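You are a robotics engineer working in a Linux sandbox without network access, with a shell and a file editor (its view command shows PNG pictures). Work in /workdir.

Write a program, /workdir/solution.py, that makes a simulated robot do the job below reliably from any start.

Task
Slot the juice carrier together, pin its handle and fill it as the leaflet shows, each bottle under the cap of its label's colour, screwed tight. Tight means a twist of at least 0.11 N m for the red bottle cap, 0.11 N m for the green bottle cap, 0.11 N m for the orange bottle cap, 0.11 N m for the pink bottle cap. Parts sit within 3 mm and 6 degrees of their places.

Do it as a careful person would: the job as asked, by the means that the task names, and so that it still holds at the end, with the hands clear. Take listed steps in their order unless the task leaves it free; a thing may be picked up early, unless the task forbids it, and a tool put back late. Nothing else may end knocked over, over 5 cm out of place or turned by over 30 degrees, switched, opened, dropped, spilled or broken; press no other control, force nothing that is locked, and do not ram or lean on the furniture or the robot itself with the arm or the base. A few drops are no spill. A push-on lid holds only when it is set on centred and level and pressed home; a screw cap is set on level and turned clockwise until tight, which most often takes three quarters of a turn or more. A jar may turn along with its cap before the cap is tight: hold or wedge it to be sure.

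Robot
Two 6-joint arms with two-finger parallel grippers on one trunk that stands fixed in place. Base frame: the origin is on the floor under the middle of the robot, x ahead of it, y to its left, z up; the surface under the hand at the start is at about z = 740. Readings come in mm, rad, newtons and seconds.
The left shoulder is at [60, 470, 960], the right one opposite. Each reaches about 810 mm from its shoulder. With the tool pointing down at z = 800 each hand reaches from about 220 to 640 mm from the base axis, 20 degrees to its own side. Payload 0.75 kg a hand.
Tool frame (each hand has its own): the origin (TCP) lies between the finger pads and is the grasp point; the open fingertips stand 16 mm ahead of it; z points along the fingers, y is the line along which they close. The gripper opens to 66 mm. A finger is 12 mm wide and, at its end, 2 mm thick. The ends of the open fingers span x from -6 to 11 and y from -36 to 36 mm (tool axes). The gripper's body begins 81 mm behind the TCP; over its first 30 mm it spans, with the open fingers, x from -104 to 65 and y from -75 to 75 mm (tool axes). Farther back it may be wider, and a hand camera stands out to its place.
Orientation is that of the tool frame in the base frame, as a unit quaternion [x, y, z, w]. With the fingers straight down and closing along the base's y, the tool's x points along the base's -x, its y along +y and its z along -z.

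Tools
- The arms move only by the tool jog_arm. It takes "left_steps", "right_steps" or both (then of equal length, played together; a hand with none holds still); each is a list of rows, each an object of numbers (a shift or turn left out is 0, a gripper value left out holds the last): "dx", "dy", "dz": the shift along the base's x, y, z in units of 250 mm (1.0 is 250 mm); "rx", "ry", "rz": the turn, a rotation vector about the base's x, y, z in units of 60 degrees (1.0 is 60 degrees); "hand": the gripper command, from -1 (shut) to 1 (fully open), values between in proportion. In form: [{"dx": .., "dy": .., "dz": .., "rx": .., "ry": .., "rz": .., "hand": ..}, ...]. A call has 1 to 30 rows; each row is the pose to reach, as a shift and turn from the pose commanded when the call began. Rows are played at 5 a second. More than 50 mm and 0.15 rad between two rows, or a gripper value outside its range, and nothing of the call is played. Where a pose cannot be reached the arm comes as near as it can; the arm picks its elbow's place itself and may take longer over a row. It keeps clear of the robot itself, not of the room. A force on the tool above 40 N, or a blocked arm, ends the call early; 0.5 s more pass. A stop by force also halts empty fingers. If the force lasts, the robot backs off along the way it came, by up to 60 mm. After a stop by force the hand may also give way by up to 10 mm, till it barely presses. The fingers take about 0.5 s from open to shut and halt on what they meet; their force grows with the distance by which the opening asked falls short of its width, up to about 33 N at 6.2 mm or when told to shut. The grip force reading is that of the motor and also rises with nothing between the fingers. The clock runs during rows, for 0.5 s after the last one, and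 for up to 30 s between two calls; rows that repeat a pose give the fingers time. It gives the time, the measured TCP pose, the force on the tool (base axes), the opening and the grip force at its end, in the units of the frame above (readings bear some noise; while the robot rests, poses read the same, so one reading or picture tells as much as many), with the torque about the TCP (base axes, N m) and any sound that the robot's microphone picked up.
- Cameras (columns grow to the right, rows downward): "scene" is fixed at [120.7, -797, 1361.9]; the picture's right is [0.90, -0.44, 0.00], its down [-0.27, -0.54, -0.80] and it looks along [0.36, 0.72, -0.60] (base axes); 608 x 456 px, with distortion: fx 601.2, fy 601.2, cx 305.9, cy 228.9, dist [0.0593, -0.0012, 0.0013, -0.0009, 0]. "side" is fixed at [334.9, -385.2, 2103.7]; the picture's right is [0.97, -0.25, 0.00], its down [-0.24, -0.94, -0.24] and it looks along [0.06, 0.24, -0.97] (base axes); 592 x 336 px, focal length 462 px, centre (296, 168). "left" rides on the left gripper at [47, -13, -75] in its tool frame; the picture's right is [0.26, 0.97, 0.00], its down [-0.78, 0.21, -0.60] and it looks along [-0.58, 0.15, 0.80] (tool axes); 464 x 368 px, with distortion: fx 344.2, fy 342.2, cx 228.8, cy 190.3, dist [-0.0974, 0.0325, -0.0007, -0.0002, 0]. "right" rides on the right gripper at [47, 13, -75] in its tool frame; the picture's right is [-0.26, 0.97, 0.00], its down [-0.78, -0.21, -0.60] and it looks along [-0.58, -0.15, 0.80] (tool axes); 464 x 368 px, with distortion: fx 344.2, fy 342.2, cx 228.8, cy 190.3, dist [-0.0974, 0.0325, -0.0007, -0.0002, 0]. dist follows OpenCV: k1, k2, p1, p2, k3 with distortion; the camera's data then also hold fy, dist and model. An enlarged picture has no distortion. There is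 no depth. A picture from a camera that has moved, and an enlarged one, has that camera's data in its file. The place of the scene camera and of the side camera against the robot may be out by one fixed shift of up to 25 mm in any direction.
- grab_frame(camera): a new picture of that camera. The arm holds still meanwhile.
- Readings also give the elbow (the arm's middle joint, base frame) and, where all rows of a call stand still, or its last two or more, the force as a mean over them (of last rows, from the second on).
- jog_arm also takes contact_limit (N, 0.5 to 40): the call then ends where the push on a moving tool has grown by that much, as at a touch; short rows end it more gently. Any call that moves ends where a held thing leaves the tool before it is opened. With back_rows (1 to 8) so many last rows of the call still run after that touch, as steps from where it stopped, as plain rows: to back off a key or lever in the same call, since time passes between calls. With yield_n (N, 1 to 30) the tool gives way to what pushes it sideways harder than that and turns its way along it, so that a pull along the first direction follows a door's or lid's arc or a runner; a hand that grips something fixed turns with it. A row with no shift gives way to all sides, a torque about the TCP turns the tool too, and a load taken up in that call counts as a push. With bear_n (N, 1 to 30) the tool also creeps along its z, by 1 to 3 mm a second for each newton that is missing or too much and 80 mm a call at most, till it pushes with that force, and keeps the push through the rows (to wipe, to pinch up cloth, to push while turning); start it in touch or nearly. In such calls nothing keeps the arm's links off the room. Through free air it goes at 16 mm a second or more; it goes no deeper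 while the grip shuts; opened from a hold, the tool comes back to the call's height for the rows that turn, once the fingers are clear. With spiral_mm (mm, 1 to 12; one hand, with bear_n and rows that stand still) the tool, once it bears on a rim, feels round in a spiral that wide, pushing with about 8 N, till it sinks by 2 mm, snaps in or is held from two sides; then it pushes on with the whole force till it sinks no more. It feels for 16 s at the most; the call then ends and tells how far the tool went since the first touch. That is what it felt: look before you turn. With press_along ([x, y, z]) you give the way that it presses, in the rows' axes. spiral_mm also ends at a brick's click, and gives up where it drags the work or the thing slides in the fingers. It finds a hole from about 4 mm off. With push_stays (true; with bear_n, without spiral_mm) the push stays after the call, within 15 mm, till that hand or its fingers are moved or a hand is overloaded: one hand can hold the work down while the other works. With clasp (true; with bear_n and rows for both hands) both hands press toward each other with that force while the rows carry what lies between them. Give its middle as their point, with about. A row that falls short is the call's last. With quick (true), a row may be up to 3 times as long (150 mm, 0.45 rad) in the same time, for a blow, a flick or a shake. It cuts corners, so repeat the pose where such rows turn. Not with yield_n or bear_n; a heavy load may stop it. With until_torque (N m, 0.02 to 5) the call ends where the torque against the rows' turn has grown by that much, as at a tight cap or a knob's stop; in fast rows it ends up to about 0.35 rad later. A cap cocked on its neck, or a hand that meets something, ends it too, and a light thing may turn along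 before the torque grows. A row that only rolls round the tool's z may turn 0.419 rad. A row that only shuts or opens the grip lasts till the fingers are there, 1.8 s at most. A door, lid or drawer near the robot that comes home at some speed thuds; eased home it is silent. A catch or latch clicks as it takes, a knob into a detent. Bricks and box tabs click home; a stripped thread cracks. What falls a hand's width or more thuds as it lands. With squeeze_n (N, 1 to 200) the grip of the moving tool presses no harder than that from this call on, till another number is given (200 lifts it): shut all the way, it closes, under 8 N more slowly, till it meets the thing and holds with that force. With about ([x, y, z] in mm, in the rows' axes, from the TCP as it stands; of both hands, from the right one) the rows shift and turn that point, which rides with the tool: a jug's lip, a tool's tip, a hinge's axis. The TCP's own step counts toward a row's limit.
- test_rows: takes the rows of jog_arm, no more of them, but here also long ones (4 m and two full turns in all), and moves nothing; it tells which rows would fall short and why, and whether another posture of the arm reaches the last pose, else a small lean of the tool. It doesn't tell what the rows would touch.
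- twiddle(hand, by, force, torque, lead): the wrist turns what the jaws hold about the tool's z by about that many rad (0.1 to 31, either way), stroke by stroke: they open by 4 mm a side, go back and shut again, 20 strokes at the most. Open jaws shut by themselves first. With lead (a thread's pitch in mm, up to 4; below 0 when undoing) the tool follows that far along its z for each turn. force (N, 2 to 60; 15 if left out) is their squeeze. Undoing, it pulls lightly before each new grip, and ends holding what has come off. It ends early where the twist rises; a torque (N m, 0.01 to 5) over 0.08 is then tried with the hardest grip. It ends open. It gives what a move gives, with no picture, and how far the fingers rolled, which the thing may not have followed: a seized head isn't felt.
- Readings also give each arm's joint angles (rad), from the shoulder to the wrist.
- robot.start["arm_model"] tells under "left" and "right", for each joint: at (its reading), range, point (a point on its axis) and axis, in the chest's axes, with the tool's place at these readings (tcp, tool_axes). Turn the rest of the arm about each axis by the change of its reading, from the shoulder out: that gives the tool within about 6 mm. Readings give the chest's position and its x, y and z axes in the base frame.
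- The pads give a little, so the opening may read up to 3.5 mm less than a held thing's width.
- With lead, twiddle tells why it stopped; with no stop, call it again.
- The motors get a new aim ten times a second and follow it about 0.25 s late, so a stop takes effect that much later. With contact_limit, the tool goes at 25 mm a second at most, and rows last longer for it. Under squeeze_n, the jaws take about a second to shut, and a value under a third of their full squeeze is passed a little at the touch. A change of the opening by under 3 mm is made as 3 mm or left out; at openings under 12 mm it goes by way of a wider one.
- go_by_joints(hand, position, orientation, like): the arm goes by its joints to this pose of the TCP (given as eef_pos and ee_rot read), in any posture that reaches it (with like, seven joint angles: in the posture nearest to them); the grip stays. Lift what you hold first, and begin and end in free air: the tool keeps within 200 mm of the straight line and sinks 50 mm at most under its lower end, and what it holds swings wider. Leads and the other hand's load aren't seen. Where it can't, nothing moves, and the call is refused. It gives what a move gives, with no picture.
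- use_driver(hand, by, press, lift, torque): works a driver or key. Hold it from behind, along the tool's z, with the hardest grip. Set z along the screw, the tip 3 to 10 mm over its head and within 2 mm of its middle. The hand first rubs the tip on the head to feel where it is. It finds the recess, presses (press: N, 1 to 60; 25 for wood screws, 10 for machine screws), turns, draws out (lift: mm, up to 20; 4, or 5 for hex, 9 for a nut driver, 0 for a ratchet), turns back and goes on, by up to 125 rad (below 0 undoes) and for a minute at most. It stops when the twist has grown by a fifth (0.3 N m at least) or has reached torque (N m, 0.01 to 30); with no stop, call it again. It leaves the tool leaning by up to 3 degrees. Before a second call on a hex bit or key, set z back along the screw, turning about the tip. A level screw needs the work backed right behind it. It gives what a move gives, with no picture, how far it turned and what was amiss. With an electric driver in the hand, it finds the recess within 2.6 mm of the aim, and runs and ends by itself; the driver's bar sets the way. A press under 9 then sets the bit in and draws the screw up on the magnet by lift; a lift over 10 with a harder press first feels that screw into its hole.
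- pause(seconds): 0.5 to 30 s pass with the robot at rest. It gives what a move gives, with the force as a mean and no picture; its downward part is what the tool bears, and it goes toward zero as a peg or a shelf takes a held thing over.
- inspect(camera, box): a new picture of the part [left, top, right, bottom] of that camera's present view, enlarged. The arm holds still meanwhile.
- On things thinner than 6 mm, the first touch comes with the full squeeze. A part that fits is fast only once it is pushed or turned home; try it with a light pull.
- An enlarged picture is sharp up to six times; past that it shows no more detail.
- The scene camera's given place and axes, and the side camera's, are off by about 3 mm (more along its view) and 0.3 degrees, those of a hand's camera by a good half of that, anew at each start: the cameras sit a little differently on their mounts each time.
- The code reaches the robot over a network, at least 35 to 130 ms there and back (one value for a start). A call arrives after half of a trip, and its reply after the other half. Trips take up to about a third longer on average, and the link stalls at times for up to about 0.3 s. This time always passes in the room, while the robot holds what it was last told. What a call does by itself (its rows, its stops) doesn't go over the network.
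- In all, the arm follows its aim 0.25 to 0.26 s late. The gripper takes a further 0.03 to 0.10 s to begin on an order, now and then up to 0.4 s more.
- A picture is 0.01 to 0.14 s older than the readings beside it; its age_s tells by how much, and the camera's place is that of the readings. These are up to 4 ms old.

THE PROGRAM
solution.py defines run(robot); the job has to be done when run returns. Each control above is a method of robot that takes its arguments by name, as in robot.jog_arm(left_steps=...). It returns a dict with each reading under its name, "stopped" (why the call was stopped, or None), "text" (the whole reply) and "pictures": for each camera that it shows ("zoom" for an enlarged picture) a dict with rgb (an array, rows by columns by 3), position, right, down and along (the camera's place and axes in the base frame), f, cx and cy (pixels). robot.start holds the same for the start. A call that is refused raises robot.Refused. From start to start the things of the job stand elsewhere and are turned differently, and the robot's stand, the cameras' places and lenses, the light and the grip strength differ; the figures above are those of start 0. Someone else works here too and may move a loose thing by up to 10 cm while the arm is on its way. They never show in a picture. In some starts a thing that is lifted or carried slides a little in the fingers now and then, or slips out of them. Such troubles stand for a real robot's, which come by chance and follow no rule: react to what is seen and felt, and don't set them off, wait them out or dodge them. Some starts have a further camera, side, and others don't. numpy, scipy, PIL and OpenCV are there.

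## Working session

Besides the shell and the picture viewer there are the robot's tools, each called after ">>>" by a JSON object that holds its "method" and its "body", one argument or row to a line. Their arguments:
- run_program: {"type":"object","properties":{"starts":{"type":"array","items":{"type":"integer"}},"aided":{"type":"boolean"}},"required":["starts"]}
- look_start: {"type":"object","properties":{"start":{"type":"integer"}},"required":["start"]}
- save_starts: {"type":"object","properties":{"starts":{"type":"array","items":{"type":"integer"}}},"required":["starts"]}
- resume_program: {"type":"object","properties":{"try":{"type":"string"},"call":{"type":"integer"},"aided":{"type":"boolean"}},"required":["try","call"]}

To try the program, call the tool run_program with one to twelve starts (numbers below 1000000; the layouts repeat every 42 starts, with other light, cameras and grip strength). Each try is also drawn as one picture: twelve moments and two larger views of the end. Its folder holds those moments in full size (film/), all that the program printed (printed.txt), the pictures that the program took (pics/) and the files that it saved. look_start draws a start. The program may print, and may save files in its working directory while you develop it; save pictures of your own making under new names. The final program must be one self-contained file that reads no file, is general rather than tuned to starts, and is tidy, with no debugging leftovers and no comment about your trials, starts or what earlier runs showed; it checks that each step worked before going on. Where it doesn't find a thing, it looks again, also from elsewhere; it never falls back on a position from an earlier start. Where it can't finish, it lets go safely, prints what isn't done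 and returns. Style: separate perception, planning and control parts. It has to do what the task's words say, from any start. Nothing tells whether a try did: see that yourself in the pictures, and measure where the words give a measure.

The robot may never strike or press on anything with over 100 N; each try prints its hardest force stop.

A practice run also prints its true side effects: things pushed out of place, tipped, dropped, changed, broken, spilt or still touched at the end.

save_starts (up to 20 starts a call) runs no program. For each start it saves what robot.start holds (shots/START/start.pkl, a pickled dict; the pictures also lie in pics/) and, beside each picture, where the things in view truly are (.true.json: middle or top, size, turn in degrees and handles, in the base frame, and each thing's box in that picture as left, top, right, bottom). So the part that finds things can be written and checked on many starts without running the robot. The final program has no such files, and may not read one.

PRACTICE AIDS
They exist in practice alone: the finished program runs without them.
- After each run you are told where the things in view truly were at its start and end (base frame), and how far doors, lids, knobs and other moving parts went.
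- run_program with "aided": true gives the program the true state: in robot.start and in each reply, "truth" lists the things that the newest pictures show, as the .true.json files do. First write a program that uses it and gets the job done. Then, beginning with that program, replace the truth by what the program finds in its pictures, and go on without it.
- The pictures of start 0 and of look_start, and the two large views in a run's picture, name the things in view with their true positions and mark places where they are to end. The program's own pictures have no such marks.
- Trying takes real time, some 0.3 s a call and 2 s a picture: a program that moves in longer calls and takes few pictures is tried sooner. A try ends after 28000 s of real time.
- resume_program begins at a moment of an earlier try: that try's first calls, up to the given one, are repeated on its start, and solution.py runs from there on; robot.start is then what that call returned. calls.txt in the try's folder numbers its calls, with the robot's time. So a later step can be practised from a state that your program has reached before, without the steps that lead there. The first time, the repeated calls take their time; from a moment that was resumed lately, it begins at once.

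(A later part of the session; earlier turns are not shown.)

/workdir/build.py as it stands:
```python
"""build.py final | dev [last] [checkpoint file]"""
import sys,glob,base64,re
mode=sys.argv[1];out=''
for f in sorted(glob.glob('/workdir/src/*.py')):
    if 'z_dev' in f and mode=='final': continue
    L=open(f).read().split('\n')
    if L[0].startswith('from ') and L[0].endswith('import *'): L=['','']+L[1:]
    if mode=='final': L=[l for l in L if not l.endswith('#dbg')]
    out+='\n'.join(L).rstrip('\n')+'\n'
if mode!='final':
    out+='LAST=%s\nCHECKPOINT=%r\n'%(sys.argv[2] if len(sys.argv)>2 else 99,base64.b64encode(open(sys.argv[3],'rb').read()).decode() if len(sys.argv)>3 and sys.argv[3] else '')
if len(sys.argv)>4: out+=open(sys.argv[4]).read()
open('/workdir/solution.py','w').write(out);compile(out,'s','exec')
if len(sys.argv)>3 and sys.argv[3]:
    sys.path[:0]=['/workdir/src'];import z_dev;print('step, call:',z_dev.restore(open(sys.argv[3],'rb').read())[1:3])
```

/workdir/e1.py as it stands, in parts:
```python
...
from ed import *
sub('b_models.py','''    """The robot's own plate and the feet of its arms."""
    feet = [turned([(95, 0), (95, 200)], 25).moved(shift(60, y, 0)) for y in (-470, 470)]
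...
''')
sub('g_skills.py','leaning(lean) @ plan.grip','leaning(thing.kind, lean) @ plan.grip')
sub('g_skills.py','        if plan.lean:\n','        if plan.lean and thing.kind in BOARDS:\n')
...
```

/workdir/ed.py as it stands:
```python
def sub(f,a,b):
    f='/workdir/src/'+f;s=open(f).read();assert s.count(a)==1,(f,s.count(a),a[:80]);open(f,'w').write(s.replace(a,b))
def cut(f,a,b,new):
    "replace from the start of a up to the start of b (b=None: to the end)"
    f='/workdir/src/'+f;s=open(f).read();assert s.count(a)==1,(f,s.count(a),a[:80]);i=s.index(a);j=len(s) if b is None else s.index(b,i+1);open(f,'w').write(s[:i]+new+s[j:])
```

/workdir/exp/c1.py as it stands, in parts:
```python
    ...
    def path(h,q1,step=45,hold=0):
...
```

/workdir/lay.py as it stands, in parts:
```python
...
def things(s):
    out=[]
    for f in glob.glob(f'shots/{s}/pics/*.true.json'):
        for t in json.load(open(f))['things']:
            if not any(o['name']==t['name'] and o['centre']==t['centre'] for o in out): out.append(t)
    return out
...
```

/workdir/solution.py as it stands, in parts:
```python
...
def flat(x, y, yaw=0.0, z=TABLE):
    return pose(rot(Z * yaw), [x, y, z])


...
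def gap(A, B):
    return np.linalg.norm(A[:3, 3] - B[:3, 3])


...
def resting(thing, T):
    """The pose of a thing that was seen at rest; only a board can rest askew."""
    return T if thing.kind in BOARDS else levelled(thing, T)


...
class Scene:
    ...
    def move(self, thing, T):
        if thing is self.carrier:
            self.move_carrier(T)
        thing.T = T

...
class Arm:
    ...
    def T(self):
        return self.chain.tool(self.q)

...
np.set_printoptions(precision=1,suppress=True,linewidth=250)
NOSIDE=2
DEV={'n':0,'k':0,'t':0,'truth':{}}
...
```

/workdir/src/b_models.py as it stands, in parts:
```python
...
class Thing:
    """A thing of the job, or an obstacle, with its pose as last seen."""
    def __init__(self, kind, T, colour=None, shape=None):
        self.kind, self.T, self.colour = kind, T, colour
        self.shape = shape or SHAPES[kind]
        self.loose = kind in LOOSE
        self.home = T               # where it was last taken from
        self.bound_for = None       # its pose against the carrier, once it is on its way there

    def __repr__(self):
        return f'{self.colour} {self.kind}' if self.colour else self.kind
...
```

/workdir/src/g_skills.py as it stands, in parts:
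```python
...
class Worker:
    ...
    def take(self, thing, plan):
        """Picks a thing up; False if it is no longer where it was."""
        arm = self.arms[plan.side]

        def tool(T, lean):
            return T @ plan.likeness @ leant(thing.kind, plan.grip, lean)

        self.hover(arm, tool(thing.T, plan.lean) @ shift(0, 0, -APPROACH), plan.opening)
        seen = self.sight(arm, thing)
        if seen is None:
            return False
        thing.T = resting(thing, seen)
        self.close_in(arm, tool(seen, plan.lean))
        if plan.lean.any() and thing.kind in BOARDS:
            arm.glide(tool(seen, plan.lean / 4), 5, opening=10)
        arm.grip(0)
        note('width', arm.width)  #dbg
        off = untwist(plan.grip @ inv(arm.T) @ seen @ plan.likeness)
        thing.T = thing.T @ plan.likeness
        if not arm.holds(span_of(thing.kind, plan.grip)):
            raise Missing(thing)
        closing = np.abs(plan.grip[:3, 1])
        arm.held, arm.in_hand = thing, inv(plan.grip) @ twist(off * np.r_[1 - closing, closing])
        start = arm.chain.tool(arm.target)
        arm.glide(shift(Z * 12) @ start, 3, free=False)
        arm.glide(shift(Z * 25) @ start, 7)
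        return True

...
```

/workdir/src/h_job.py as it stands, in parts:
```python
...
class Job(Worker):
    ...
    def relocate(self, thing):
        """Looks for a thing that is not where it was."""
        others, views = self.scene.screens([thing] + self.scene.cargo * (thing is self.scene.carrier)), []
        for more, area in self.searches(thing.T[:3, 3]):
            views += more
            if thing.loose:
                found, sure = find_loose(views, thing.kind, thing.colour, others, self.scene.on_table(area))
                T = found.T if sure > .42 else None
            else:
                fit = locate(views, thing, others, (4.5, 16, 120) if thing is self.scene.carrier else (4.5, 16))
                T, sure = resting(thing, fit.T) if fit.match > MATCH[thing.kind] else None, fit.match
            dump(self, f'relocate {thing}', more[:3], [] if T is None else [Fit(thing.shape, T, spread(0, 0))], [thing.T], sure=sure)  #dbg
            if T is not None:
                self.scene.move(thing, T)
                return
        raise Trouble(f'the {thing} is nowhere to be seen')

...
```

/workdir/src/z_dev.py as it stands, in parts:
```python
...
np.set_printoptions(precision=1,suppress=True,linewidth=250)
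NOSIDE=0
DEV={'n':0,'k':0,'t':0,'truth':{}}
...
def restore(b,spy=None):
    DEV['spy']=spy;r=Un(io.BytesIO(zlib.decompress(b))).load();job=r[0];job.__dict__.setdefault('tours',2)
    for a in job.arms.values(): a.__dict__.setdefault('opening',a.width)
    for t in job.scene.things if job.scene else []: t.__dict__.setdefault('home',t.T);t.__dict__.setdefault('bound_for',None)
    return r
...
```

```bash
cd /workdir && sed -n 251,500p src/h_job.py
```

```text
            if plan is None:
                takers = takers_of(self.scene, self.chains, thing, berth)
                if not (takers and thing.loose) or depth:
                    raise OutOfReach(f'the place for the {thing} is out of reach')
                self.park(thing, takers, grip=PIN_GRIP if thing.kind == 'pin' else None)
            elif depth > 1 or not self.make_way(plan.sweeps, [thing], keep_out, depth):
                thing.home, thing.bound_for = thing.T, host and inv(self.scene.carrier.T) @ plan.goal @ plan.turn
                if self.take(thing, plan):
                    self.put(plan, berth, host)
                    return self.arms[plan.side]
                self.relocate(thing)
        raise Trouble(f'no way was found to move the {thing}')

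    def reach(self, paths, widths, costs, but):
        """Chooses among ways to work at the carrier and clears the chosen one; gives the arm and the choice."""
        for _ in range(5):
            plan = plan_reach(self.scene, self.chains, paths, widths, costs, but)
            note('reach', plan and plan[:3])  #dbg
            if plan is None:
                break
            if not self.make_way(plan.sweeps, but):
                return self.arms[plan.side], plan.choice
        raise OutOfReach(f'the {but[0]} cannot be reached')

    def clear_site(self, site, keep_out=()):
        """Sets aside, as far as there is room, the things that the carrier would shut in at a site."""
        for thing in trapped(self.scene, self.chains, site):
            note('trapped', thing)  #dbg
            try:
                self.park(thing, keep_out=Thing('carrier', site).hulls() + list(keep_out))
            except OutOfReach:
                continue

    def move_carrier(self, site, jobs, margin):
        """Slides the carrier to a site, near enough for some jobs; tells whether there was a way."""
        scene, cleared, near = self.scene, False, (8, 5)
        for _ in range(10):
            here = scene.carrier.T
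            within = all(np.isfinite(job_cost(scene, self.chains, here[None], job)) for job in jobs)
            if alike(site, here, *near) and within:
                self.clear_site(here)
                return True
            plan = None if alike(site, here, 2, 1) else plan_drag(scene, self.chains, site, margin)
            note('drag plan', plan and (plan.side, plan.cost, len(plan.sites), plan.blockers))  #dbg
            if plan is None:
                break
            swept = [hull.moved(T) for T in plan.sites[::3] for hull in footprint(12)]
            if plan.blockers:
                self.park(plan.blockers[0], keep_out=swept + Thing('carrier', site).hulls(), sweeps=plan.sweeps)
            elif not cleared:
                self.clear_site(site, swept)
                cleared = True
            elif not self.drag(plan):
                self.relocate(scene.carrier)
            elif alike(site, plan.sites[-1], 2, 1):
                near = (20, 8)
        return False

    # -------------------------------------------------------------------- the steps of the leaflet

    def prepare(self, leave=False):
        """Brings the carrier to where the coming steps are within reach, if that is worth it or must be."""
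        self.refresh()
        now, *later = jobs_ahead(self.scene, self.chains)
        margin = 45 if self.scene.all('handle') else 25
        for jobs in [now, now[:4]][:1 + (len(now) > 4)]:
            for site in rank_sites(self.scene, self.chains, jobs, later, margin, leave):
                note('site', len(jobs), site[:2, 3], yaw_of(site) / DEG, 'from', self.scene.carrier.T[:2, 3], yaw_of(self.scene.carrier.T) / DEG)  #dbg
                try:
                    if self.move_carrier(site, jobs, margin):
                        return
                except OutOfReach:
                    continue
        raise Trouble('the carrier cannot be brought within reach')

    def bring(self, part, host, place):
        """Takes a part to its place against a host, unless it is in the carrier already."""
        if part not in self.scene.cargo:
            if not self.busy_with(part):
                self.refresh()
            arm = self.transfer(part, lambda: berth_for(part.kind, host.T, place), host)
            self.scene.load(part)
            self.let_go(arm)

    def misfit(self, part, place):
        """Looks at a part in the carrier; gives its twist from its place."""
        if not self.busy:
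            self.watch(part)
        at = self.seating(self.busy, part)[1]
        off = min((untwist(inv(place @ turn) @ at) for turn in likenesses(part.kind)), key=lambda x: abs(x[5]))
        note('MISFIT', part, off)  #dbg
        return off

    def watch(self, thing):
        """Brings a hand's camera to where it sees a thing."""
        points = thing.points()
        for arm in sorted(self.arms.values(), key=lambda arm: np.linalg.norm(arm.chain.shoulder - points[0])):
            T = plan_view(arm.chain, points.mean(0), points, 50, self.scene.solids([thing]))
            if T is not None:
                return self.go(arm, arm.chain.solve(T))
        raise Trouble(f'there is no view of the {thing}')

    def fit_board(self, kind, place):
        board = self.scene.first(kind)
        self.bring(board, self.scene.carrier, place)
        for _ in range(4):
            off = self.misfit(board, place)
            if np.linalg.norm(off[:3]) < 2.2 and np.linalg.norm(off[3:]) < 3.5 * DEG:
                return self.scene.build_in(board, place)
            paths, costs = tap_paths(board)
            arm, choice = self.reach(paths, (0, 0, 0), costs, [board])
            self.tap(arm, paths[choice])
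        raise Trouble(f'the {kind} board does not sit in its place')

    def fit_pin(self, place):
        scene = self.scene
        berth = berth_for('pin', scene.carrier.T, place)

        def cost(pin):
            plan = pin.loose and plan_transfer(scene, self.chains, pin, berth)
            return plan.cost if plan else np.inf if pin.loose else -1

        pin = min(scene.pins_left(), key=cost)
        self.bring(pin, scene.carrier, place)
        self.seat_pin(pin, place)
        scene.pinned.append(pin)

    def seat_pin(self, pin, place):
        """Works a pin that is in its hole till it is home and square; tells whether it was so already."""
        above = 3.7
        for attempt in range(6):
            off = self.misfit(pin, place)
            if off[0] < -3.5 or off[0] < -2 and attempt > 2:
                paths, widths, costs = squeeze_paths(place)
                arm, choice = self.reach(self.scene.carrier.T @ paths, widths, costs, [pin])
                above = self.squeeze(arm, pin, place, choice, above)
            elif off[0] < -2 or abs(off[3]) > 4 * DEG:
                paths, widths, costs = square_paths(place)
                arm, choice = self.reach(self.scene.carrier.T @ paths, widths, costs, [pin])
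                self.roll(arm, pin, place, paths[choice])
            else:
                return attempt == 0
        raise Trouble('the pin does not sit in its place')

    def check_pins(self):
        """Sets the pins right, which the work on the bottles shakes round, till each has stayed so."""
        for turn in range(6):
            pin = self.scene.pinned[turn % 2]
            self.watch(pin)
            if self.seat_pin(pin, PIN_PLACES[turn % 2]) and turn:
                return
        raise Trouble('the pins do not stay square')

    def fit_bottle(self, colour):
        bottle = self.scene.first('bottle', colour)
        self.bring(bottle, self.scene.carrier, CELLS[colour])
        off = self.misfit(bottle, CELLS[colour])
        if np.abs(off[:2]).max() > 6 or abs(off[2]) > 3:
            raise Trouble(f'the {bottle} does not stand in its cell')
        bottle.T = self.scene.carrier.T @ CELLS[colour] @ shift(*off[:2], 0)

    def view_cap(self, colour, down=False):
        """Looks at a cap, which may be known to be screwed down, from where it can be turned.

        Gives the arm and the plan for that, and the poses of the cell and of the cap as this arm sees them.
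        """
        bottle, cap = self.scene.first('bottle', colour), self.scene.first('cap', colour)
        if down:
            cap.T = bottle.T @ shift(0, 0, CAP_DOWN)
        plan = plan_strokes(self.scene, self.chains, bottle, cap)
        if plan is None:
            raise OutOfReach(f'the {cap} cannot be turned')
        arm = self.arms[plan.side]
        above = flat(*cap.T[:2, 3], plan.start - plan.sweep / 2, cap.T[2, 3]) @ plan.rim @ shift(0, 0, -APPROACH)
        self.hover(arm, above, RIM_OPENING + 3)
        carrier, at = self.seating(arm, cap, down)
        if np.abs(at - CELLS[colour])[:2, 3].max() > 9:
            raise Missing(cap)
        bottle.T[:2, 3] = cap.T[:2, 3]
        DEV['colour'] = colour  #dbg
        note('cap at', at[:3, 3] - CELLS[colour][:3, 3] - Z * CAP_DOWN, lean_of(at) / DEG, 'strokes', plan.side, plan.cost, lean_of(plan.rim @ DOWN) / DEG, plan.sweep / DEG)  #dbg
        spy_cap(self, arm, 'view')  #dbg
        return arm, plan, carrier @ CELLS[colour], carrier @ at

    def fit_cap(self, colour):
        bottle, cap = self.scene.first('bottle', colour), self.scene.first('cap', colour)
        if cap.loose:
            self.fit_bottle(colour)
        self.bring(cap, bottle, shift(0, 0, CAP_SET))
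        arm, plan, cell, seen = self.view_cap(colour)
        self.run_down(arm, plan, seen[:3, 3], RUN_DOWN)
        arm, plan, cell, seen = self.view_cap(colour)
        if (inv(cell) @ seen)[2, 3] > CAP_DOWN + 2.3 or lean_of(seen) > 8 * DEG:
            raise Trouble(f'the {cap} does not screw down')

    def tighten_cap(self, colour):
        """Stands the bottle in the outer corner of its cell, which keeps it from tipping, and wrings its cap."""
        bottle, cap = self.scene.first('bottle', colour), self.scene.first('cap', colour)
        arm, plan, cell, seen = self.view_cap(colour, down=True)
        outward = self.scene.carrier.T[:3, :3] @ (np.sign(CELLS[colour][:3, 3]) * [1, 1, 0])
        corner = cell[:3, 3] + 3.5 * outward
        self.nudge(arm, plan, seen[:3, 3], corner)
        cap.T[:2, 3] = bottle.T[:2, 3] = corner[:2]
        self.tighten(arm, plan, bottle, cap, unit(outward))

    def centre_bottle(self, colour):
        for attempt, tolerance in enumerate((1.2, 1.4, 1.7, 2.0, 2.0, 2.2)):
            arm, plan, cell, seen = self.view_cap(colour, down=True)
            if np.linalg.norm((seen - cell)[:2, 3]) < tolerance:
                return
            if attempt < 5:
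                self.nudge(arm, plan, seen[:3, 3], cell[:3, 3])
                self.scene.first('bottle', colour).T[:2, 3] = cell[:2, 3]
        raise Trouble(f'the {colour} bottle does not stand in the middle of its cell')

    def check_bottles(self):
        """Centres again the bottles that the work on the pins has shaken out of place."""
        for colour, cell in CELLS.items():
            cap = self.scene.first('cap', colour)
            self.watch(cap)
            off = (self.seating(self.busy, cap, upright=True)[1] - cell)[:2, 3]
            note('CHECK', colour, off)  #dbg
            if np.linalg.norm(off) > 2.2:
                self.centre_bottle(colour)


def run(robot):
    job = Job(robot)
    steps, undone = job.steps(), []
    for k, (description, step, *arguments) in enumerate(steps):
        try:
            job.carry_out(step, *arguments)
        except Trouble as trouble:
            print(f'Gave up {description}: {trouble}.')
            job.give_up()
            if step not in (job.tighten_cap, job.centre_bottle, job.check_pins, job.check_bottles):
                undone += [description for description, *_ in steps[k:]]
                break
            undone.append(description)
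    print(f'Not done: {", ".join(undone)}.' if undone else 'The carrier is built, pinned, filled and capped.')
```

```bash
cd /workdir && sed -n '/== step 11/,$p' runs/040_start53/log.txt | cut -c1-260 | head -70
```

```text
== step 11 pushing pin 2 home call 411 t 663.9 real 689 peak MB 432 now 317 cpu 105
plan pin None
plan pin (left 5.42 15.00 32 0 [])
#40 c417 sight pin left+scene m0.98/177 [1.2 -0.4 -0.4 | -0.1 -0.0 -0.8] sd [0.5 0.1 0.8] colour 1.00
close_in miss [ 0.   0.  -0.6]
width 0.00
TROUBLE 0 Missing('the pin is not where it should be') 423 (transfer) (take)
#41 c429 relocate floor scene+scene m0.00/0 [-2.0 -0.6 0.0 | 0.0 0.0 -0.1] sd [0. 0. 0.] sure 0.96
#42 c431 relocate pin scene+scene sure 0.00
#43 c434 relocate pin left sure 0.00
#44 c438 relocate pin right sure 0.00
#45 c442 relocate pin left sure 0.00
#46 c447 relocate pin right sure 0.00
#47 c457 relocate pin left+left+left sure 0.33
#48 c468 relocate pin right+right+right m0.00/0 [171.1 -657.9 0.0 | 0.0 0.0 81.2] sd [0. 0. 0.] sure 0.50
plan pin (right 1.59 10.00 32 0 [])
#49 c473 sight pin right+scene m0.38/167 [-3.9 -2.9 0.3 | 0.0 -0.0 -0.4] sd [0.5 0.2 0.8] colour 0.72
#50 c476 relocate pin scene+scene m0.00/0 [-25.5 0.5 0.0 | 0.0 0.0 14.4] sd [0. 0. 0.] sure 0.48
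plan pin (right 1.53 10.00 32 0 [])
#51 c480 sight pin right+scene m0.34/146 [21.6 -9.1 -0.4 | 0.0 0.0 -9.9] sd [0.7 0.2 0.8] colour 0.72
#52 c483 relocate pin scene+scene m0.00/0 [2.7 -0.8 0.0 | 0.0 0.0 -12.8] sd [0. 0. 0.] sure 0.50
plan pin (right 1.56 10.00 32 0 [])
#53 c487 sight pin right+scene m0.41/158 [19.5 -2.6 -0.0 | 0.0 -0.0 7.6] sd [0.6 0.2 0.8] colour 0.72
#54 c490 relocate pin scene+scene m0.00/0 [0.3 -0.4 0.0 | 0.0 0.0 -0.4] sd [0. 0. 0.] sure 0.49
plan pin (right 1.57 10.00 32 0 [])
#55 c494 sight pin right+scene m0.39/166 [22.0 -4.1 0.1 | 0.0 -0.0 1.2] sd [0.6 0.2 0.8] colour 0.43
#56 c497 relocate pin scene+scene m0.00/0 [17.2 -1.1 0.0 | 0.0 0.0 123.3] sd [0. 0. 0.] sure 0.52
plan pin (right 1.67 10.00 32 0 [])
#57 c502 sight pin right+scene m0.31/144 [-4.5 -4.0 -0.5 | -0.0 -0.0 -1.9] sd [0.5 0.2 0.9] colour 0.23
#58 c506 relocate pin scene+scene m0.00/0 [-0.3 0.0 0.0 | 0.0 0.0 1.7] sd [0. 0. 0.] sure 0.52
plan pin (right 1.65 10.00 32 0 [])
#59 c511 sight pin right+scene m0.39/143 [-4.3 -5.2 -0.3 | -0.0 -0.0 -0.7] sd [0.5 0.2 0.9] colour 0.23
#60 c515 relocate pin scene+scene m0.00/0 [0.1 -0.0 0.0 | 0.0 0.0 -2.6] sd [0. 0. 0.] sure 0.53
plan pin (right 1.69 10.00 32 0 [])
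#61 c520 sight pin right+scene m0.42/144 [-4.3 -4.3 -0.2 | 0.0 0.0 -0.7] sd [0.5 0.2 0.9] colour 0.23
#62 c524 relocate pin scene+scene m0.00/0 [0.0 -0.0 0.0 | 0.0 0.0 -0.1] sd [0. 0. 0.] sure 0.55
TROUBLE 1 Trouble('no way was found to move the pin') 524 (bring) (transfer)
#63 c526 relocate floor scene+scene m0.00/0 [-0.0 -0.1 0.0 | 0.0 0.0 0.0] sd [0. 0. 0.] sure 0.97
plan pin (right 1.69 10.00 32 0 [])
#64 c532 sight pin right+scene m0.30/144 [-4.3 -5.1 -0.2 | -0.0 0.0 0.5] sd [0.5 0.2 0.9] colour 0.23
#65 c536 relocate pin scene+scene m0.00/0 [0.0 -0.1 0.0 | 0.0 0.0 1.0] sd [0. 0. 0.] sure 0.55
plan pin (right 1.67 10.00 32 0 [])
#66 c541 sight pin right+scene m0.42/144 [-4.4 -5.0 -0.2 | 0.0 -0.0 -0.3] sd [0.5 0.2 0.9] colour 0.23
#67 c545 relocate pin scene+scene m0.00/0 [-0.1 -0.0 0.0 | 0.0 0.0 -0.1] sd [0. 0. 0.] sure 0.52
plan pin (right 1.67 10.00 32 0 [])
#68 c550 sight pin right+scene m0.35/144 [-4.3 -4.2 -0.4 | 0.0 -0.0 -1.6] sd [0.5 0.2 0.9] colour 0.23
#69 c554 relocate pin scene+scene m0.00/0 [-1.0 0.2 0.0 | 0.0 0.0 53.3] sd [0. 0. 0.] sure 0.51
plan pin (right 1.58 10.00 32 0 [])
#70 c558 sight pin right+scene m0.43/159 [-4.0 2.3 -0.0 | 0.0 0.0 5.3] sd [0.5 0.2 0.9] colour 0.57
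#71 c561 relocate pin scene+scene m0.00/0 [18.7 -5.9 0.0 | -0.0 -0.0 -162.3] sd [0. 0. 0.] sure 0.46
plan pin (right 1.54 10.00 32 0 [])
#72 c565 sight pin right+scene m0.39/160 [18.8 -12.9 -0.1 | 0.0 -0.0 -4.3] sd [0.6 0.2 0.8] colour 0.59
#73 c568 relocate pin scene+scene m0.00/0 [-0.4 -2.0 0.0 | 0.0 0.0 -5.7] sd [0. 0. 0.] sure 0.48
plan pin (right 1.55 10.00 32 0 [])
#74 c572 sight pin right+scene m0.38/160 [20.6 -8.7 -0.5 | 0.0 -0.0 1.4] sd [0.6 0.2 0.8] colour 0.52
#75 c575 relocate pin scene+scene m0.00/0 [-0.3 -2.1 0.0 | 0.0 0.0 -8.2] sd [0. 0. 0.] sure 0.47
plan pin (right 1.57 10.00 32 0 [])
#76 c579 sight pin right+scene m0.35/159 [21.1 -3.5 -0.5 | 0.0 -0.0 8.6] sd [0.6 0.3 0.8] colour 0.60
#77 c582 relocate pin scene+scene m0.00/0 [-0.9 0.4 0.0 | 0.0 0.0 -0.3] sd [0. 0. 0.] sure 0.44
TROUBLE 2 Trouble('no way was found to move the pin') 582 (bring) (transfer)
#78 c584 relocate floor scene+scene m0.00/0 [-0.0 -0.0 0.0 | 0.0 0.0 -0.0] sd [0. 0. 0.] sure 0.96
plan pin (right 1.57 10.00 32 0 [])
#79 c589 sight pin right+scene m0.31/170 [2.0 -4.5 -0.3 | -0.0 0.0 0.2] sd [0.5 0.2 0.8] colour 0.32
#80 c592 relocate pin scene+scene m0.00/0 [-2.0 0.9 0.0 | 0.0 0.0 12.9] sd [0. 0. 0.] sure 0.50
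plan pin (right 1.53 10.00 32 0 [])
#81 c596 sight pin right+scene m0.39/160 [22.6 -10.3 -0.4 | 0.0 0.0 -2.3] sd [0.7 0.2 0.8] colour 0.52
#82 c599 relocate pin scene+scene m0.00/0 [3.6 -1.4 0.0 | 0.0 0.0 -20.5] sd [0. 0. 0.] sure 0.47
plan pin (right 1.60 10.00 32 0 [])
#83 c603 sight pin right+scene m0.37/169 [0.7 -3.5 -0.3 | 0.0 -0.0 1.4] sd [0.5 0.2 0.8] colour 0.58
#84 c606 relocate pin scene+scene m0.00/0 [-3.4 -1.1 0.0 | -0.0 -0.0 -139.2] sd [0. 0. 0.] sure 0.46
```

```bash
cd /workdir && cp -r src old/src_ctx13 && cat > /tmp/e.py <<'E'
import sys; sys.path[:0]=['/workdir']
from ed import *
sub('b_models.py',"""        self.bound_for = None       # its pose against the carrier, once it is on its way there
""","""        self.bound_for = None       # its pose against the carrier, once it is on its way there
        self.lost_at = None         # where it went missing, as long as a find far from there is in doubt
""")
sub('g_skills.py',"""        thing.T = resting(thing, seen)
        self.close_in""","""        thing.T, thing.lost_at = resting(thing, seen), None
        self.close_in""")
sub('h_job.py','''        """Looks for a thing that is not where it was."""
''','''        """Looks for a thing that is not where it was; what was wrongly taken for it before is a stranger."""
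        if thing.lost_at is not None:
            self.scene.things.append(Thing('stranger', flat(*thing.T[:2, 3])))
            thing.T, thing.lost_at = thing.lost_at, None
''')
sub('h_job.py',"""            if T is not None:
                self.scene.move(thing, T)
""","""            if T is not None:
                thing.lost_at = thing.T if thing.loose and gap(T, thing.T) > 150 else None
                self.scene.move(thing, T)
""")
sub('z_dev.py',"t.__dict__.setdefault('bound_for',None)","t.__dict__.setdefault('bound_for',None);t.__dict__.setdefault('lost_at',None)")
E
python /tmp/e.py && sed -i 's/^NOSIDE=0/NOSIDE=2/' src/z_dev.py && python build.py dev && sed -i 's/^NOSIDE=2/NOSIDE=0/' src/z_dev.py && grep -n "^NOSIDE" solution.py
```

```text
3166:NOSIDE=2
```

>>> {"method": "run_program", "body": {
  "starts": [52,53,61,42,54,55,56],
  "aided": true
}}

```text
start 52: the program ran to its end; ended at 665 s after 455 calls; force stops 0; side effects: ca handle is still touched; picture: runs/041_start52/film.png
truly, at the start (base frame, mm): carrier floor middle [446.0, 94.0, 762.0], turned -94.0 degrees; cross board middle [343.0, 343.0, 775.0], turned -95.0 degrees; cross board middle [377.0, 340.0, 775.0], turned -95.0 degrees; cross board middle [411.0, 337.0, 775.0], turned -95.0 degrees; side board middle [444.0, 334.0, 770.0], turned -95.0 degrees; side board middle [478.0, 331.0, 770.0], turned -95.0 degrees; handle board middle [512.0, 328.0, 814.0], turned -95.0 degrees; locking pin middle [572.0, 180.0, 748.0], turned 176.0 degrees; locking pin middle [278.0, 58.0, 748.0], turned -101.0 degrees; pomegranate juice bottle middle [311.0, -131.0, 788.0], turned -167.0 degrees; apple juice bottle middle [581.0, 84.0, 788.0], turned 83.0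 degrees; orange juice bottle middle [510.0, -131.0, 788.0], turned 71.0 degrees; raspberry juice bottle middle [306.0, -57.0, 788.0], turned -45.0 degrees; red bottle cap middle [558.0, -41.0, 747.0], turned 32.0 degrees; green bottle cap middle [445.0, -92.0, 747.0], turned -113.0 degrees; orange bottle cap middle [426.0, -209.0, 747.0], turned -172.0 degrees
truly, at the end (base frame, mm): carrier floor middle [445.0, 95.0, 762.0], turned -94.0 degrees; cross board middle [449.0, 147.0, 778.0], turned 176.0 degrees; cross board middle [445.0, 95.0, 778.0], turned 176.0 degrees; cross board middle [430.0, 52.0, 760.0], turned 177.0 degrees; side board middle [397.0, 160.0, 799.0], turned -94.0 degrees; side board middle [500.0, 136.0, 807.0], turned -94.0 degrees; handle board middle [442.0, 96.0, 888.0], turned -94.0 degrees; locking pin middle [572.0, 180.0, 748.0], turned 176.0 degrees; locking pin middle [278.0, 58.0, 748.0], turned -101.0 degrees; pomegranate juice bottle middle [311.0, -131.0, 788.0], turned -167.0 degrees; apple juice bottle middle [581.0, 84.0, 788.0], turned 83.0 degrees; orange juice bottle middle [510.0, -131.0, 788.0], turned 71.0 degrees; raspberry juice bottle middle [306.0, -57.0, 788.0], turned -45.0 degrees; red bottle cap middle [558.0, -41.0, 747.0], turned 32.0 degrees; green bottle cap middle [445.0, -92.0, 747.0], turned -113.0 degrees; orange bottle cap middle [426.0, -209.0, 747.0], turned -172.0 degrees
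side camera ignored
FAILED slotting in board 6 (handle) <run_path>.Missing: the floor is not where it should be
== end call 455 t 665.0 real 766 peak MB 353 now 318 cpu 75

start 53: the program ran to its end; ended at 3008 s after 1907 calls; force stops 0; side effects: none; picture: runs/041_start53/film.png
truly, at the start (base frame, mm): carrier floor middle [370.0, 49.0, 762.0], turned -92.0 degrees; cross board middle [328.0, 294.0, 775.0], turned -87.0 degrees; cross board middle [362.0, 296.0, 775.0], turned -87.0 degrees; cross board middle [396.0, 297.0, 775.0], turned -87.0 degrees; side board middle [430.0, 299.0, 770.0], turned -87.0 degrees; side board middle [464.0, 300.0, 770.0], turned -87.0 degrees; handle board middle [498.0, 302.0, 814.0], turned -87.0 degrees; locking pin middle [262.0, -114.0, 748.0], turned -131.0 degrees; locking pin middle [232.0, 134.0, 748.0], turned -92.0 degrees; pomegranate juice bottle middle [300.0, -178.0, 788.0], turned 109.0 degrees; apple juice bottle middle [512.0, 98.0, 788.0], turned -169.0 degrees; orange juice bottle middle [489.0, -219.0, 788.0], turned -115.0 degrees; raspberry juice bottle middle [396.0, -178.0, 788.0], turned -52.0 degrees; red bottle cap middle [447.0, -115.0, 747.0], turned -19.0 degrees; green bottle cap middle [520.0, -148.0, 747.0], turned -144.0 degrees; orange bottle cap middle [580.0, -142.0, 747.0], turned 58.0 degrees
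truly, at the end (base frame, mm): carrier floor middle [385.0, -59.0, 762.0], turned -133.0 degrees; cross board middle [421.0, -21.0, 778.0], turned 137.0 degrees; cross board middle [385.0, -59.0, 778.0], turned 137.0 degrees; cross board middle [349.0, -97.0, 778.0], turned 137.0 degrees; side board middle [347.0, -23.0, 782.0], turned -133.0 degrees; side board middle [422.0, -95.0, 782.0], turned -133.0 degrees; handle board middle [385.0, -59.0, 826.0], turned -133.0 degrees; locking pin middle [436.0, 8.0, 771.0], turned -134.0 degrees; locking pin middle [321.0, -114.0, 771.0], turned 86.0 degrees; pomegranate juice bottle middle [383.0, -22.0, 805.0], turned 7.0 degrees; apple juice bottle middle [348.0, -61.0, 805.0], turned 106.0 degrees; orange juice bottle middle [422.0, -59.0, 805.0], turned 143.0 degrees; raspberry juice bottle middle [386.0, -95.0, 805.0], turned -153.0 degrees; red bottle cap middle [383.0, -22.0, 849.0], turned -133.0 degrees; green bottle cap middle [348.0, -61.0, 848.0], turned -138.0 degrees; orange bottle cap middle [422.0, -59.0, 849.0], turned -145.0 degrees
side camera ignored
== end call 1907 t 3007.6 real 2905 peak MB 432 now 320 cpu 188

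start 61: the program ran to its end; ended at 2601 s after 1878 calls; force stops 1, the hardest at 40 N; side effects: none; picture: runs/041_start61/film.png
truly, at the start (base frame, mm): carrier floor middle [438.0, 30.0, 762.0], turned -85.0 degrees; cross board middle [264.0, 277.0, 775.0], turned -83.0 degrees; cross board middle [298.0, 281.0, 775.0], turned -83.0 degrees; cross board middle [332.0, 285.0, 775.0], turned -83.0 degrees; side board middle [366.0, 289.0, 770.0], turned -83.0 degrees; side board middle [399.0, 293.0, 770.0], turned -83.0 degrees; handle board middle [433.0, 298.0, 814.0], turned -83.0 degrees; locking pin middle [293.0, -53.0, 748.0], turned -60.0 degrees; locking pin middle [268.0, -248.0, 748.0], turned -48.0 degrees; pomegranate juice bottle middle [462.0, -140.0, 788.0], turned 58.0 degrees; apple juice bottle middle [566.0, 95.0, 788.0], turned 128.0 degrees; orange juice bottle middle [580.0, -43.0, 788.0], turned -180.0 degrees; raspberry juice bottle middle [562.0, -205.0, 788.0], turned 88.0 degrees; red bottle cap middle [587.0, -314.0, 747.0], turned -102.0 degrees; green bottle cap middle [318.0, -121.0, 747.0], turned -141.0 degrees; orange bottle cap middle [303.0, 20.0, 747.0], turned 75.0 degrees
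truly, at the end (base frame, mm): carrier floor middle [382.0, -70.0, 762.0], turned -129.0 degrees; cross board middle [415.0, -29.0, 778.0], turned 141.0 degrees; cross board middle [382.0, -69.0, 778.0], turned 141.0 degrees; cross board middle [350.0, -110.0, 778.0], turned 141.0 degrees; side board middle [342.0, -37.0, 782.0], turned 51.0 degrees; side board middle [423.0, -102.0, 782.0], turned 51.0 degrees; handle board middle [382.0, -70.0, 826.0], turned -129.0 degrees; locking pin middle [428.0, 2.0, 771.0], turned -128.0 degrees; locking pin middle [322.0, -129.0, 771.0], turned -128.0 degrees; pomegranate juice bottle middle [378.0, -32.0, 805.0], turned -172.0 degrees; apple juice bottle middle [346.0, -74.0, 805.0], turned 7.0 degrees; orange juice bottle middle [419.0, -65.0, 805.0], turned 104.0 degrees; raspberry juice bottle middle [386.0, -107.0, 805.0], turned 99.0 degrees; red bottle cap middle [378.0, -32.0, 849.0], turned -120.0 degrees; green bottle cap middle [346.0, -74.0, 848.0], turned -37.0 degrees; orange bottle cap middle [419.0, -65.0, 849.0], turned -132.0 degrees
== end call 1878 t 2600.7 real 2615 peak MB 440 now 330 cpu 210

start 42: the program ran to its end; ended at 2584 s after 1783 calls; force stops 0; side effects: none; picture: runs/041_start42/film.png
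truly, at the start (base frame, mm): carrier floor middle [427.0, -112.0, 762.0], turned -86.0 degrees; cross board middle [348.0, 137.0, 775.0], turned -93.0 degrees; cross board middle [382.0, 135.0, 775.0], turned -93.0 degrees; cross board middle [416.0, 134.0, 775.0], turned -93.0 degrees; side board middle [450.0, 132.0, 770.0], turned -93.0 degrees; side board middle [484.0, 131.0, 770.0], turned -93.0 degrees; handle board middle [518.0, 129.0, 814.0], turned -93.0 degrees; locking pin middle [284.0, 150.0, 748.0], turned 75.0 degrees; locking pin middle [274.0, 37.0, 748.0], turned 81.0 degrees; pomegranate juice bottle middle [377.0, -278.0, 788.0], turned -139.0 degrees; apple juice bottle middle [569.0, -172.0, 788.0], turned -121.0 degrees; orange juice bottle middle [645.0, -298.0, 788.0], turned 25.0 degrees; raspberry juice bottle middle [543.0, -253.0, 788.0], turned -7.0 degrees; red bottle cap middle [309.0, -254.0, 747.0], turned 153.0 degrees; green bottle cap middle [612.0, -416.0, 747.0], turned 26.0 degrees; orange bottle cap middle [253.0, -120.0, 747.0], turned 63.0 degrees
truly, at the end (base frame, mm): carrier floor middle [407.0, -212.0, 762.0], turned -70.0 degrees; cross board middle [390.0, -163.0, 778.0], turned 20.0 degrees; cross board middle [407.0, -212.0, 778.0], turned -160.0 degrees; cross board middle [424.0, -261.0, 778.0], turned -160.0 degrees; side board middle [358.0, -229.0, 782.0], turned -70.0 degrees; side board middle [456.0, -194.0, 782.0], turned -70.0 degrees; handle board middle [407.0, -212.0, 826.0], turned -70.0 degrees; locking pin middle [428.0, -294.0, 771.0], turned -71.0 degrees; locking pin middle [371.0, -135.0, 771.0], turned -70.0 degrees; pomegranate juice bottle middle [374.0, -195.0, 805.0], turned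 146.0 degrees; apple juice bottle middle [391.0, -244.0, 805.0], turned 32.0 degrees; orange juice bottle middle [424.0, -178.0, 805.0], turned 41.0 degrees; raspberry juice bottle middle [440.0, -229.0, 805.0], turned 4.0 degrees; red bottle cap middle [374.0, -195.0, 848.0], turned 168.0 degrees; green bottle cap middle [391.0, -244.0, 848.0], turned 44.0 degrees; orange bottle cap middle [424.0, -178.0, 849.0], turned 126.0 degrees
== end call 1783 t 2583.4 real 2715 peak MB 419 now 329 cpu 194

start 54: the program ran to its end; ended at 2608 s after 1759 calls; force stops 1, the hardest at 40 N; side effects: none; picture: runs/041_start54/film.png
truly, at the start (base frame, mm): carrier floor middle [440.0, 5.0, 762.0], turned -90.0 degrees; cross board middle [320.0, 238.0, 775.0], turned -92.0 degrees; cross board middle [354.0, 237.0, 775.0], turned -92.0 degrees; cross board middle [388.0, 236.0, 775.0], turned -92.0 degrees; side board middle [422.0, 235.0, 770.0], turned -92.0 degrees; side board middle [456.0, 234.0, 770.0], turned -92.0 degrees; handle board middle [490.0, 232.0, 814.0], turned -92.0 degrees; locking pin middle [555.0, 135.0, 748.0], turned 151.0 degrees; locking pin middle [287.0, 63.0, 748.0], turned 169.0 degrees; pomegranate juice bottle middle [532.0, -201.0, 788.0], turned -68.0 degrees; apple juice bottle middle [458.0, -180.0, 788.0], turned -168.0 degrees; orange juice bottle middle [532.0, -287.0, 788.0], turned 151.0 degrees; raspberry juice bottle middle [552.0, -48.0, 788.0], turned -156.0 degrees; red bottle cap middle [400.0, -185.0, 747.0], turned 171.0 degrees; green bottle cap middle [311.0, -85.0, 747.0], turned 82.0 degrees; orange bottle cap middle [467.0, -260.0, 747.0], turned 141.0 degrees
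truly, at the end (base frame, mm): carrier floor middle [379.0, -64.0, 762.0], turned -133.0 degrees; cross board middle [414.0, -26.0, 778.0], turned 137.0 degrees; cross board middle [379.0, -64.0, 778.0], turned 137.0 degrees; cross board middle [344.0, -102.0, 778.0], turned -43.0 degrees; side board middle [340.0, -29.0, 782.0], turned -133.0 degrees; side board middle [417.0, -99.0, 782.0], turned -133.0 degrees; handle board middle [379.0, -64.0, 826.0], turned -133.0 degrees; locking pin middle [316.0, -120.0, 771.0], turned -131.0 degrees; locking pin middle [429.0, 4.0, 771.0], turned -133.0 degrees; pomegranate juice bottle middle [378.0, -28.0, 805.0], turned 70.0 degrees; apple juice bottle middle [341.0, -66.0, 805.0], turned -82.0 degrees; orange juice bottle middle [415.0, -63.0, 805.0], turned 81.0 degrees; raspberry juice bottle middle [380.0, -101.0, 805.0], turned 164.0 degrees; red bottle cap middle [378.0, -28.0, 848.0], turned 62.0 degrees; green bottle cap middle [341.0, -66.0, 848.0], turned -79.0 degrees; orange bottle cap middle [415.0, -63.0, 849.0], turned 35.0 degrees
side camera ignored
== end call 1759 t 2607.6 real 2669 peak MB 461 now 322 cpu 197

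start 55: the program ran to its end; ended at 3182 s after 2053 calls; force stops 1, the hardest at 40 N; side effects: none; picture: runs/041_start55/film.png
truly, at the start (base frame, mm): carrier floor middle [441.0, 31.0, 762.0], turned -88.0 degrees; cross board middle [377.0, 294.0, 775.0], turned -96.0 degrees; cross board middle [411.0, 291.0, 775.0], turned -96.0 degrees; cross board middle [445.0, 287.0, 775.0], turned -96.0 degrees; side board middle [479.0, 284.0, 770.0], turned -96.0 degrees; side board middle [513.0, 280.0, 770.0], turned -96.0 degrees; handle board middle [546.0, 277.0, 814.0], turned -96.0 degrees; locking pin middle [421.0, -156.0, 748.0], turned -161.0 degrees; locking pin middle [317.0, 140.0, 748.0], turned 150.0 degrees; pomegranate juice bottle middle [642.0, -206.0, 788.0], turned -131.0 degrees; apple juice bottle middle [560.0, 100.0, 788.0], turned 160.0 degrees; orange juice bottle middle [301.0, -1.0, 788.0], turned -171.0 degrees; raspberry juice bottle middle [362.0, -126.0, 788.0], turned -169.0 degrees; red bottle cap middle [292.0, -71.0, 747.0], turned 174.0 degrees; green bottle cap middle [311.0, 64.0, 747.0], turned 180.0 degrees; orange bottle cap middle [315.0, -287.0, 747.0], turned -137.0 degrees
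truly, at the end (base frame, mm): carrier floor middle [345.0, -144.0, 762.0], turned -74.0 degrees; cross board middle [330.0, -94.0, 778.0], turned -164.0 degrees; cross board middle [345.0, -144.0, 778.0], turned -164.0 degrees; cross board middle [359.0, -194.0, 778.0], turned 16.0 degrees; side board middle [295.0, -159.0, 782.0], turned -74.0 degrees; side board middle [395.0, -130.0, 782.0], turned -74.0 degrees; handle board middle [345.0, -145.0, 826.0], turned -74.0 degrees; locking pin middle [359.0, -228.0, 771.0], turned -73.0 degrees; locking pin middle [314.0, -66.0, 771.0], turned -74.0 degrees; pomegranate juice bottle middle [313.0, -126.0, 805.0], turned 53.0 degrees; apple juice bottle middle [328.0, -177.0, 805.0], turned -152.0 degrees; orange juice bottle middle [362.0, -112.0, 805.0], turned 74.0 degrees; raspberry juice bottle middle [377.0, -162.0, 805.0], turned 167.0 degrees; red bottle cap middle [313.0, -126.0, 849.0], turned -132.0 degrees; green bottle cap middle [328.0, -177.0, 848.0], turned 68.0 degrees; orange bottle cap middle [362.0, -112.0, 849.0], turned 73.0 degrees
side camera ignored
FAILED setting the pins right <run_path>.OutOfReach: the pin cannot be reached
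== end call 2053 t 3181.7 real 3114 peak MB 425 now 311 cpu 217

start 56: the program ran to its end; ended at 3275 s after 2398 calls; force stops 0; side effects: none; picture: runs/041_start56/film.png
truly, at the start (base frame, mm): carrier floor middle [569.0, -97.0, 762.0], turned -117.0 degrees; cross board middle [441.0, 193.0, 775.0], turned -90.0 degrees; cross board middle [475.0, 193.0, 775.0], turned -90.0 degrees; cross board middle [509.0, 193.0, 775.0], turned -90.0 degrees; side board middle [543.0, 193.0, 770.0], turned -90.0 degrees; side board middle [577.0, 192.0, 770.0], turned -90.0 degrees; handle board middle [611.0, 192.0, 814.0], turned -90.0 degrees; locking pin middle [368.0, 126.0, 748.0], turned -119.0 degrees; locking pin middle [437.0, 55.0, 748.0], turned -103.0 degrees; pomegranate juice bottle middle [639.0, -272.0, 788.0], turned -170.0 degrees; apple juice bottle middle [509.0, -273.0, 788.0], turned -165.0 degrees; orange juice bottle middle [560.0, -344.0, 788.0], turned -108.0 degrees; raspberry juice bottle middle [444.0, -270.0, 788.0], turned -178.0 degrees; red bottle cap middle [386.0, -202.0, 747.0], turned 39.0 degrees; green bottle cap middle [369.0, -323.0, 747.0], turned 93.0 degrees; orange bottle cap middle [623.0, -350.0, 747.0], turned 163.0 degrees
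truly, at the end (base frame, mm): carrier floor middle [395.0, -182.0, 762.0], turned -90.0 degrees; cross board middle [395.0, -130.0, 778.0], turned 0.0 degrees; cross board middle [395.0, -182.0, 778.0], turned 0.0 degrees; cross board middle [395.0, -234.0, 778.0], turned 0.0 degrees; side board middle [343.0, -182.0, 782.0], turned 90.0 degrees; side board middle [447.0, -182.0, 782.0], turned 90.0 degrees; handle board middle [395.0, -182.0, 826.0], turned 90.0 degrees; locking pin middle [387.0, -266.0, 771.0], turned -90.0 degrees; locking pin middle [387.0, -98.0, 771.0], turned -90.0 degrees; pomegranate juice bottle middle [369.0, -156.0, 805.0], turned 1.0 degrees; apple juice bottle middle [369.0, -208.0, 805.0], turned -63.0 degrees; orange juice bottle middle [420.0, -156.0, 805.0], turned -112.0 degrees; raspberry juice bottle middle [421.0, -207.0, 805.0], turned 38.0 degrees; red bottle cap middle [369.0, -156.0, 848.0], turned -110.0 degrees; green bottle cap middle [369.0, -208.0, 848.0], turned -29.0 degrees; orange bottle cap middle [420.0, -156.0, 849.0], turned 55.0 degrees
== end call 2398 t 3275.3 real 3418 peak MB 376 now 339 cpu 214
```

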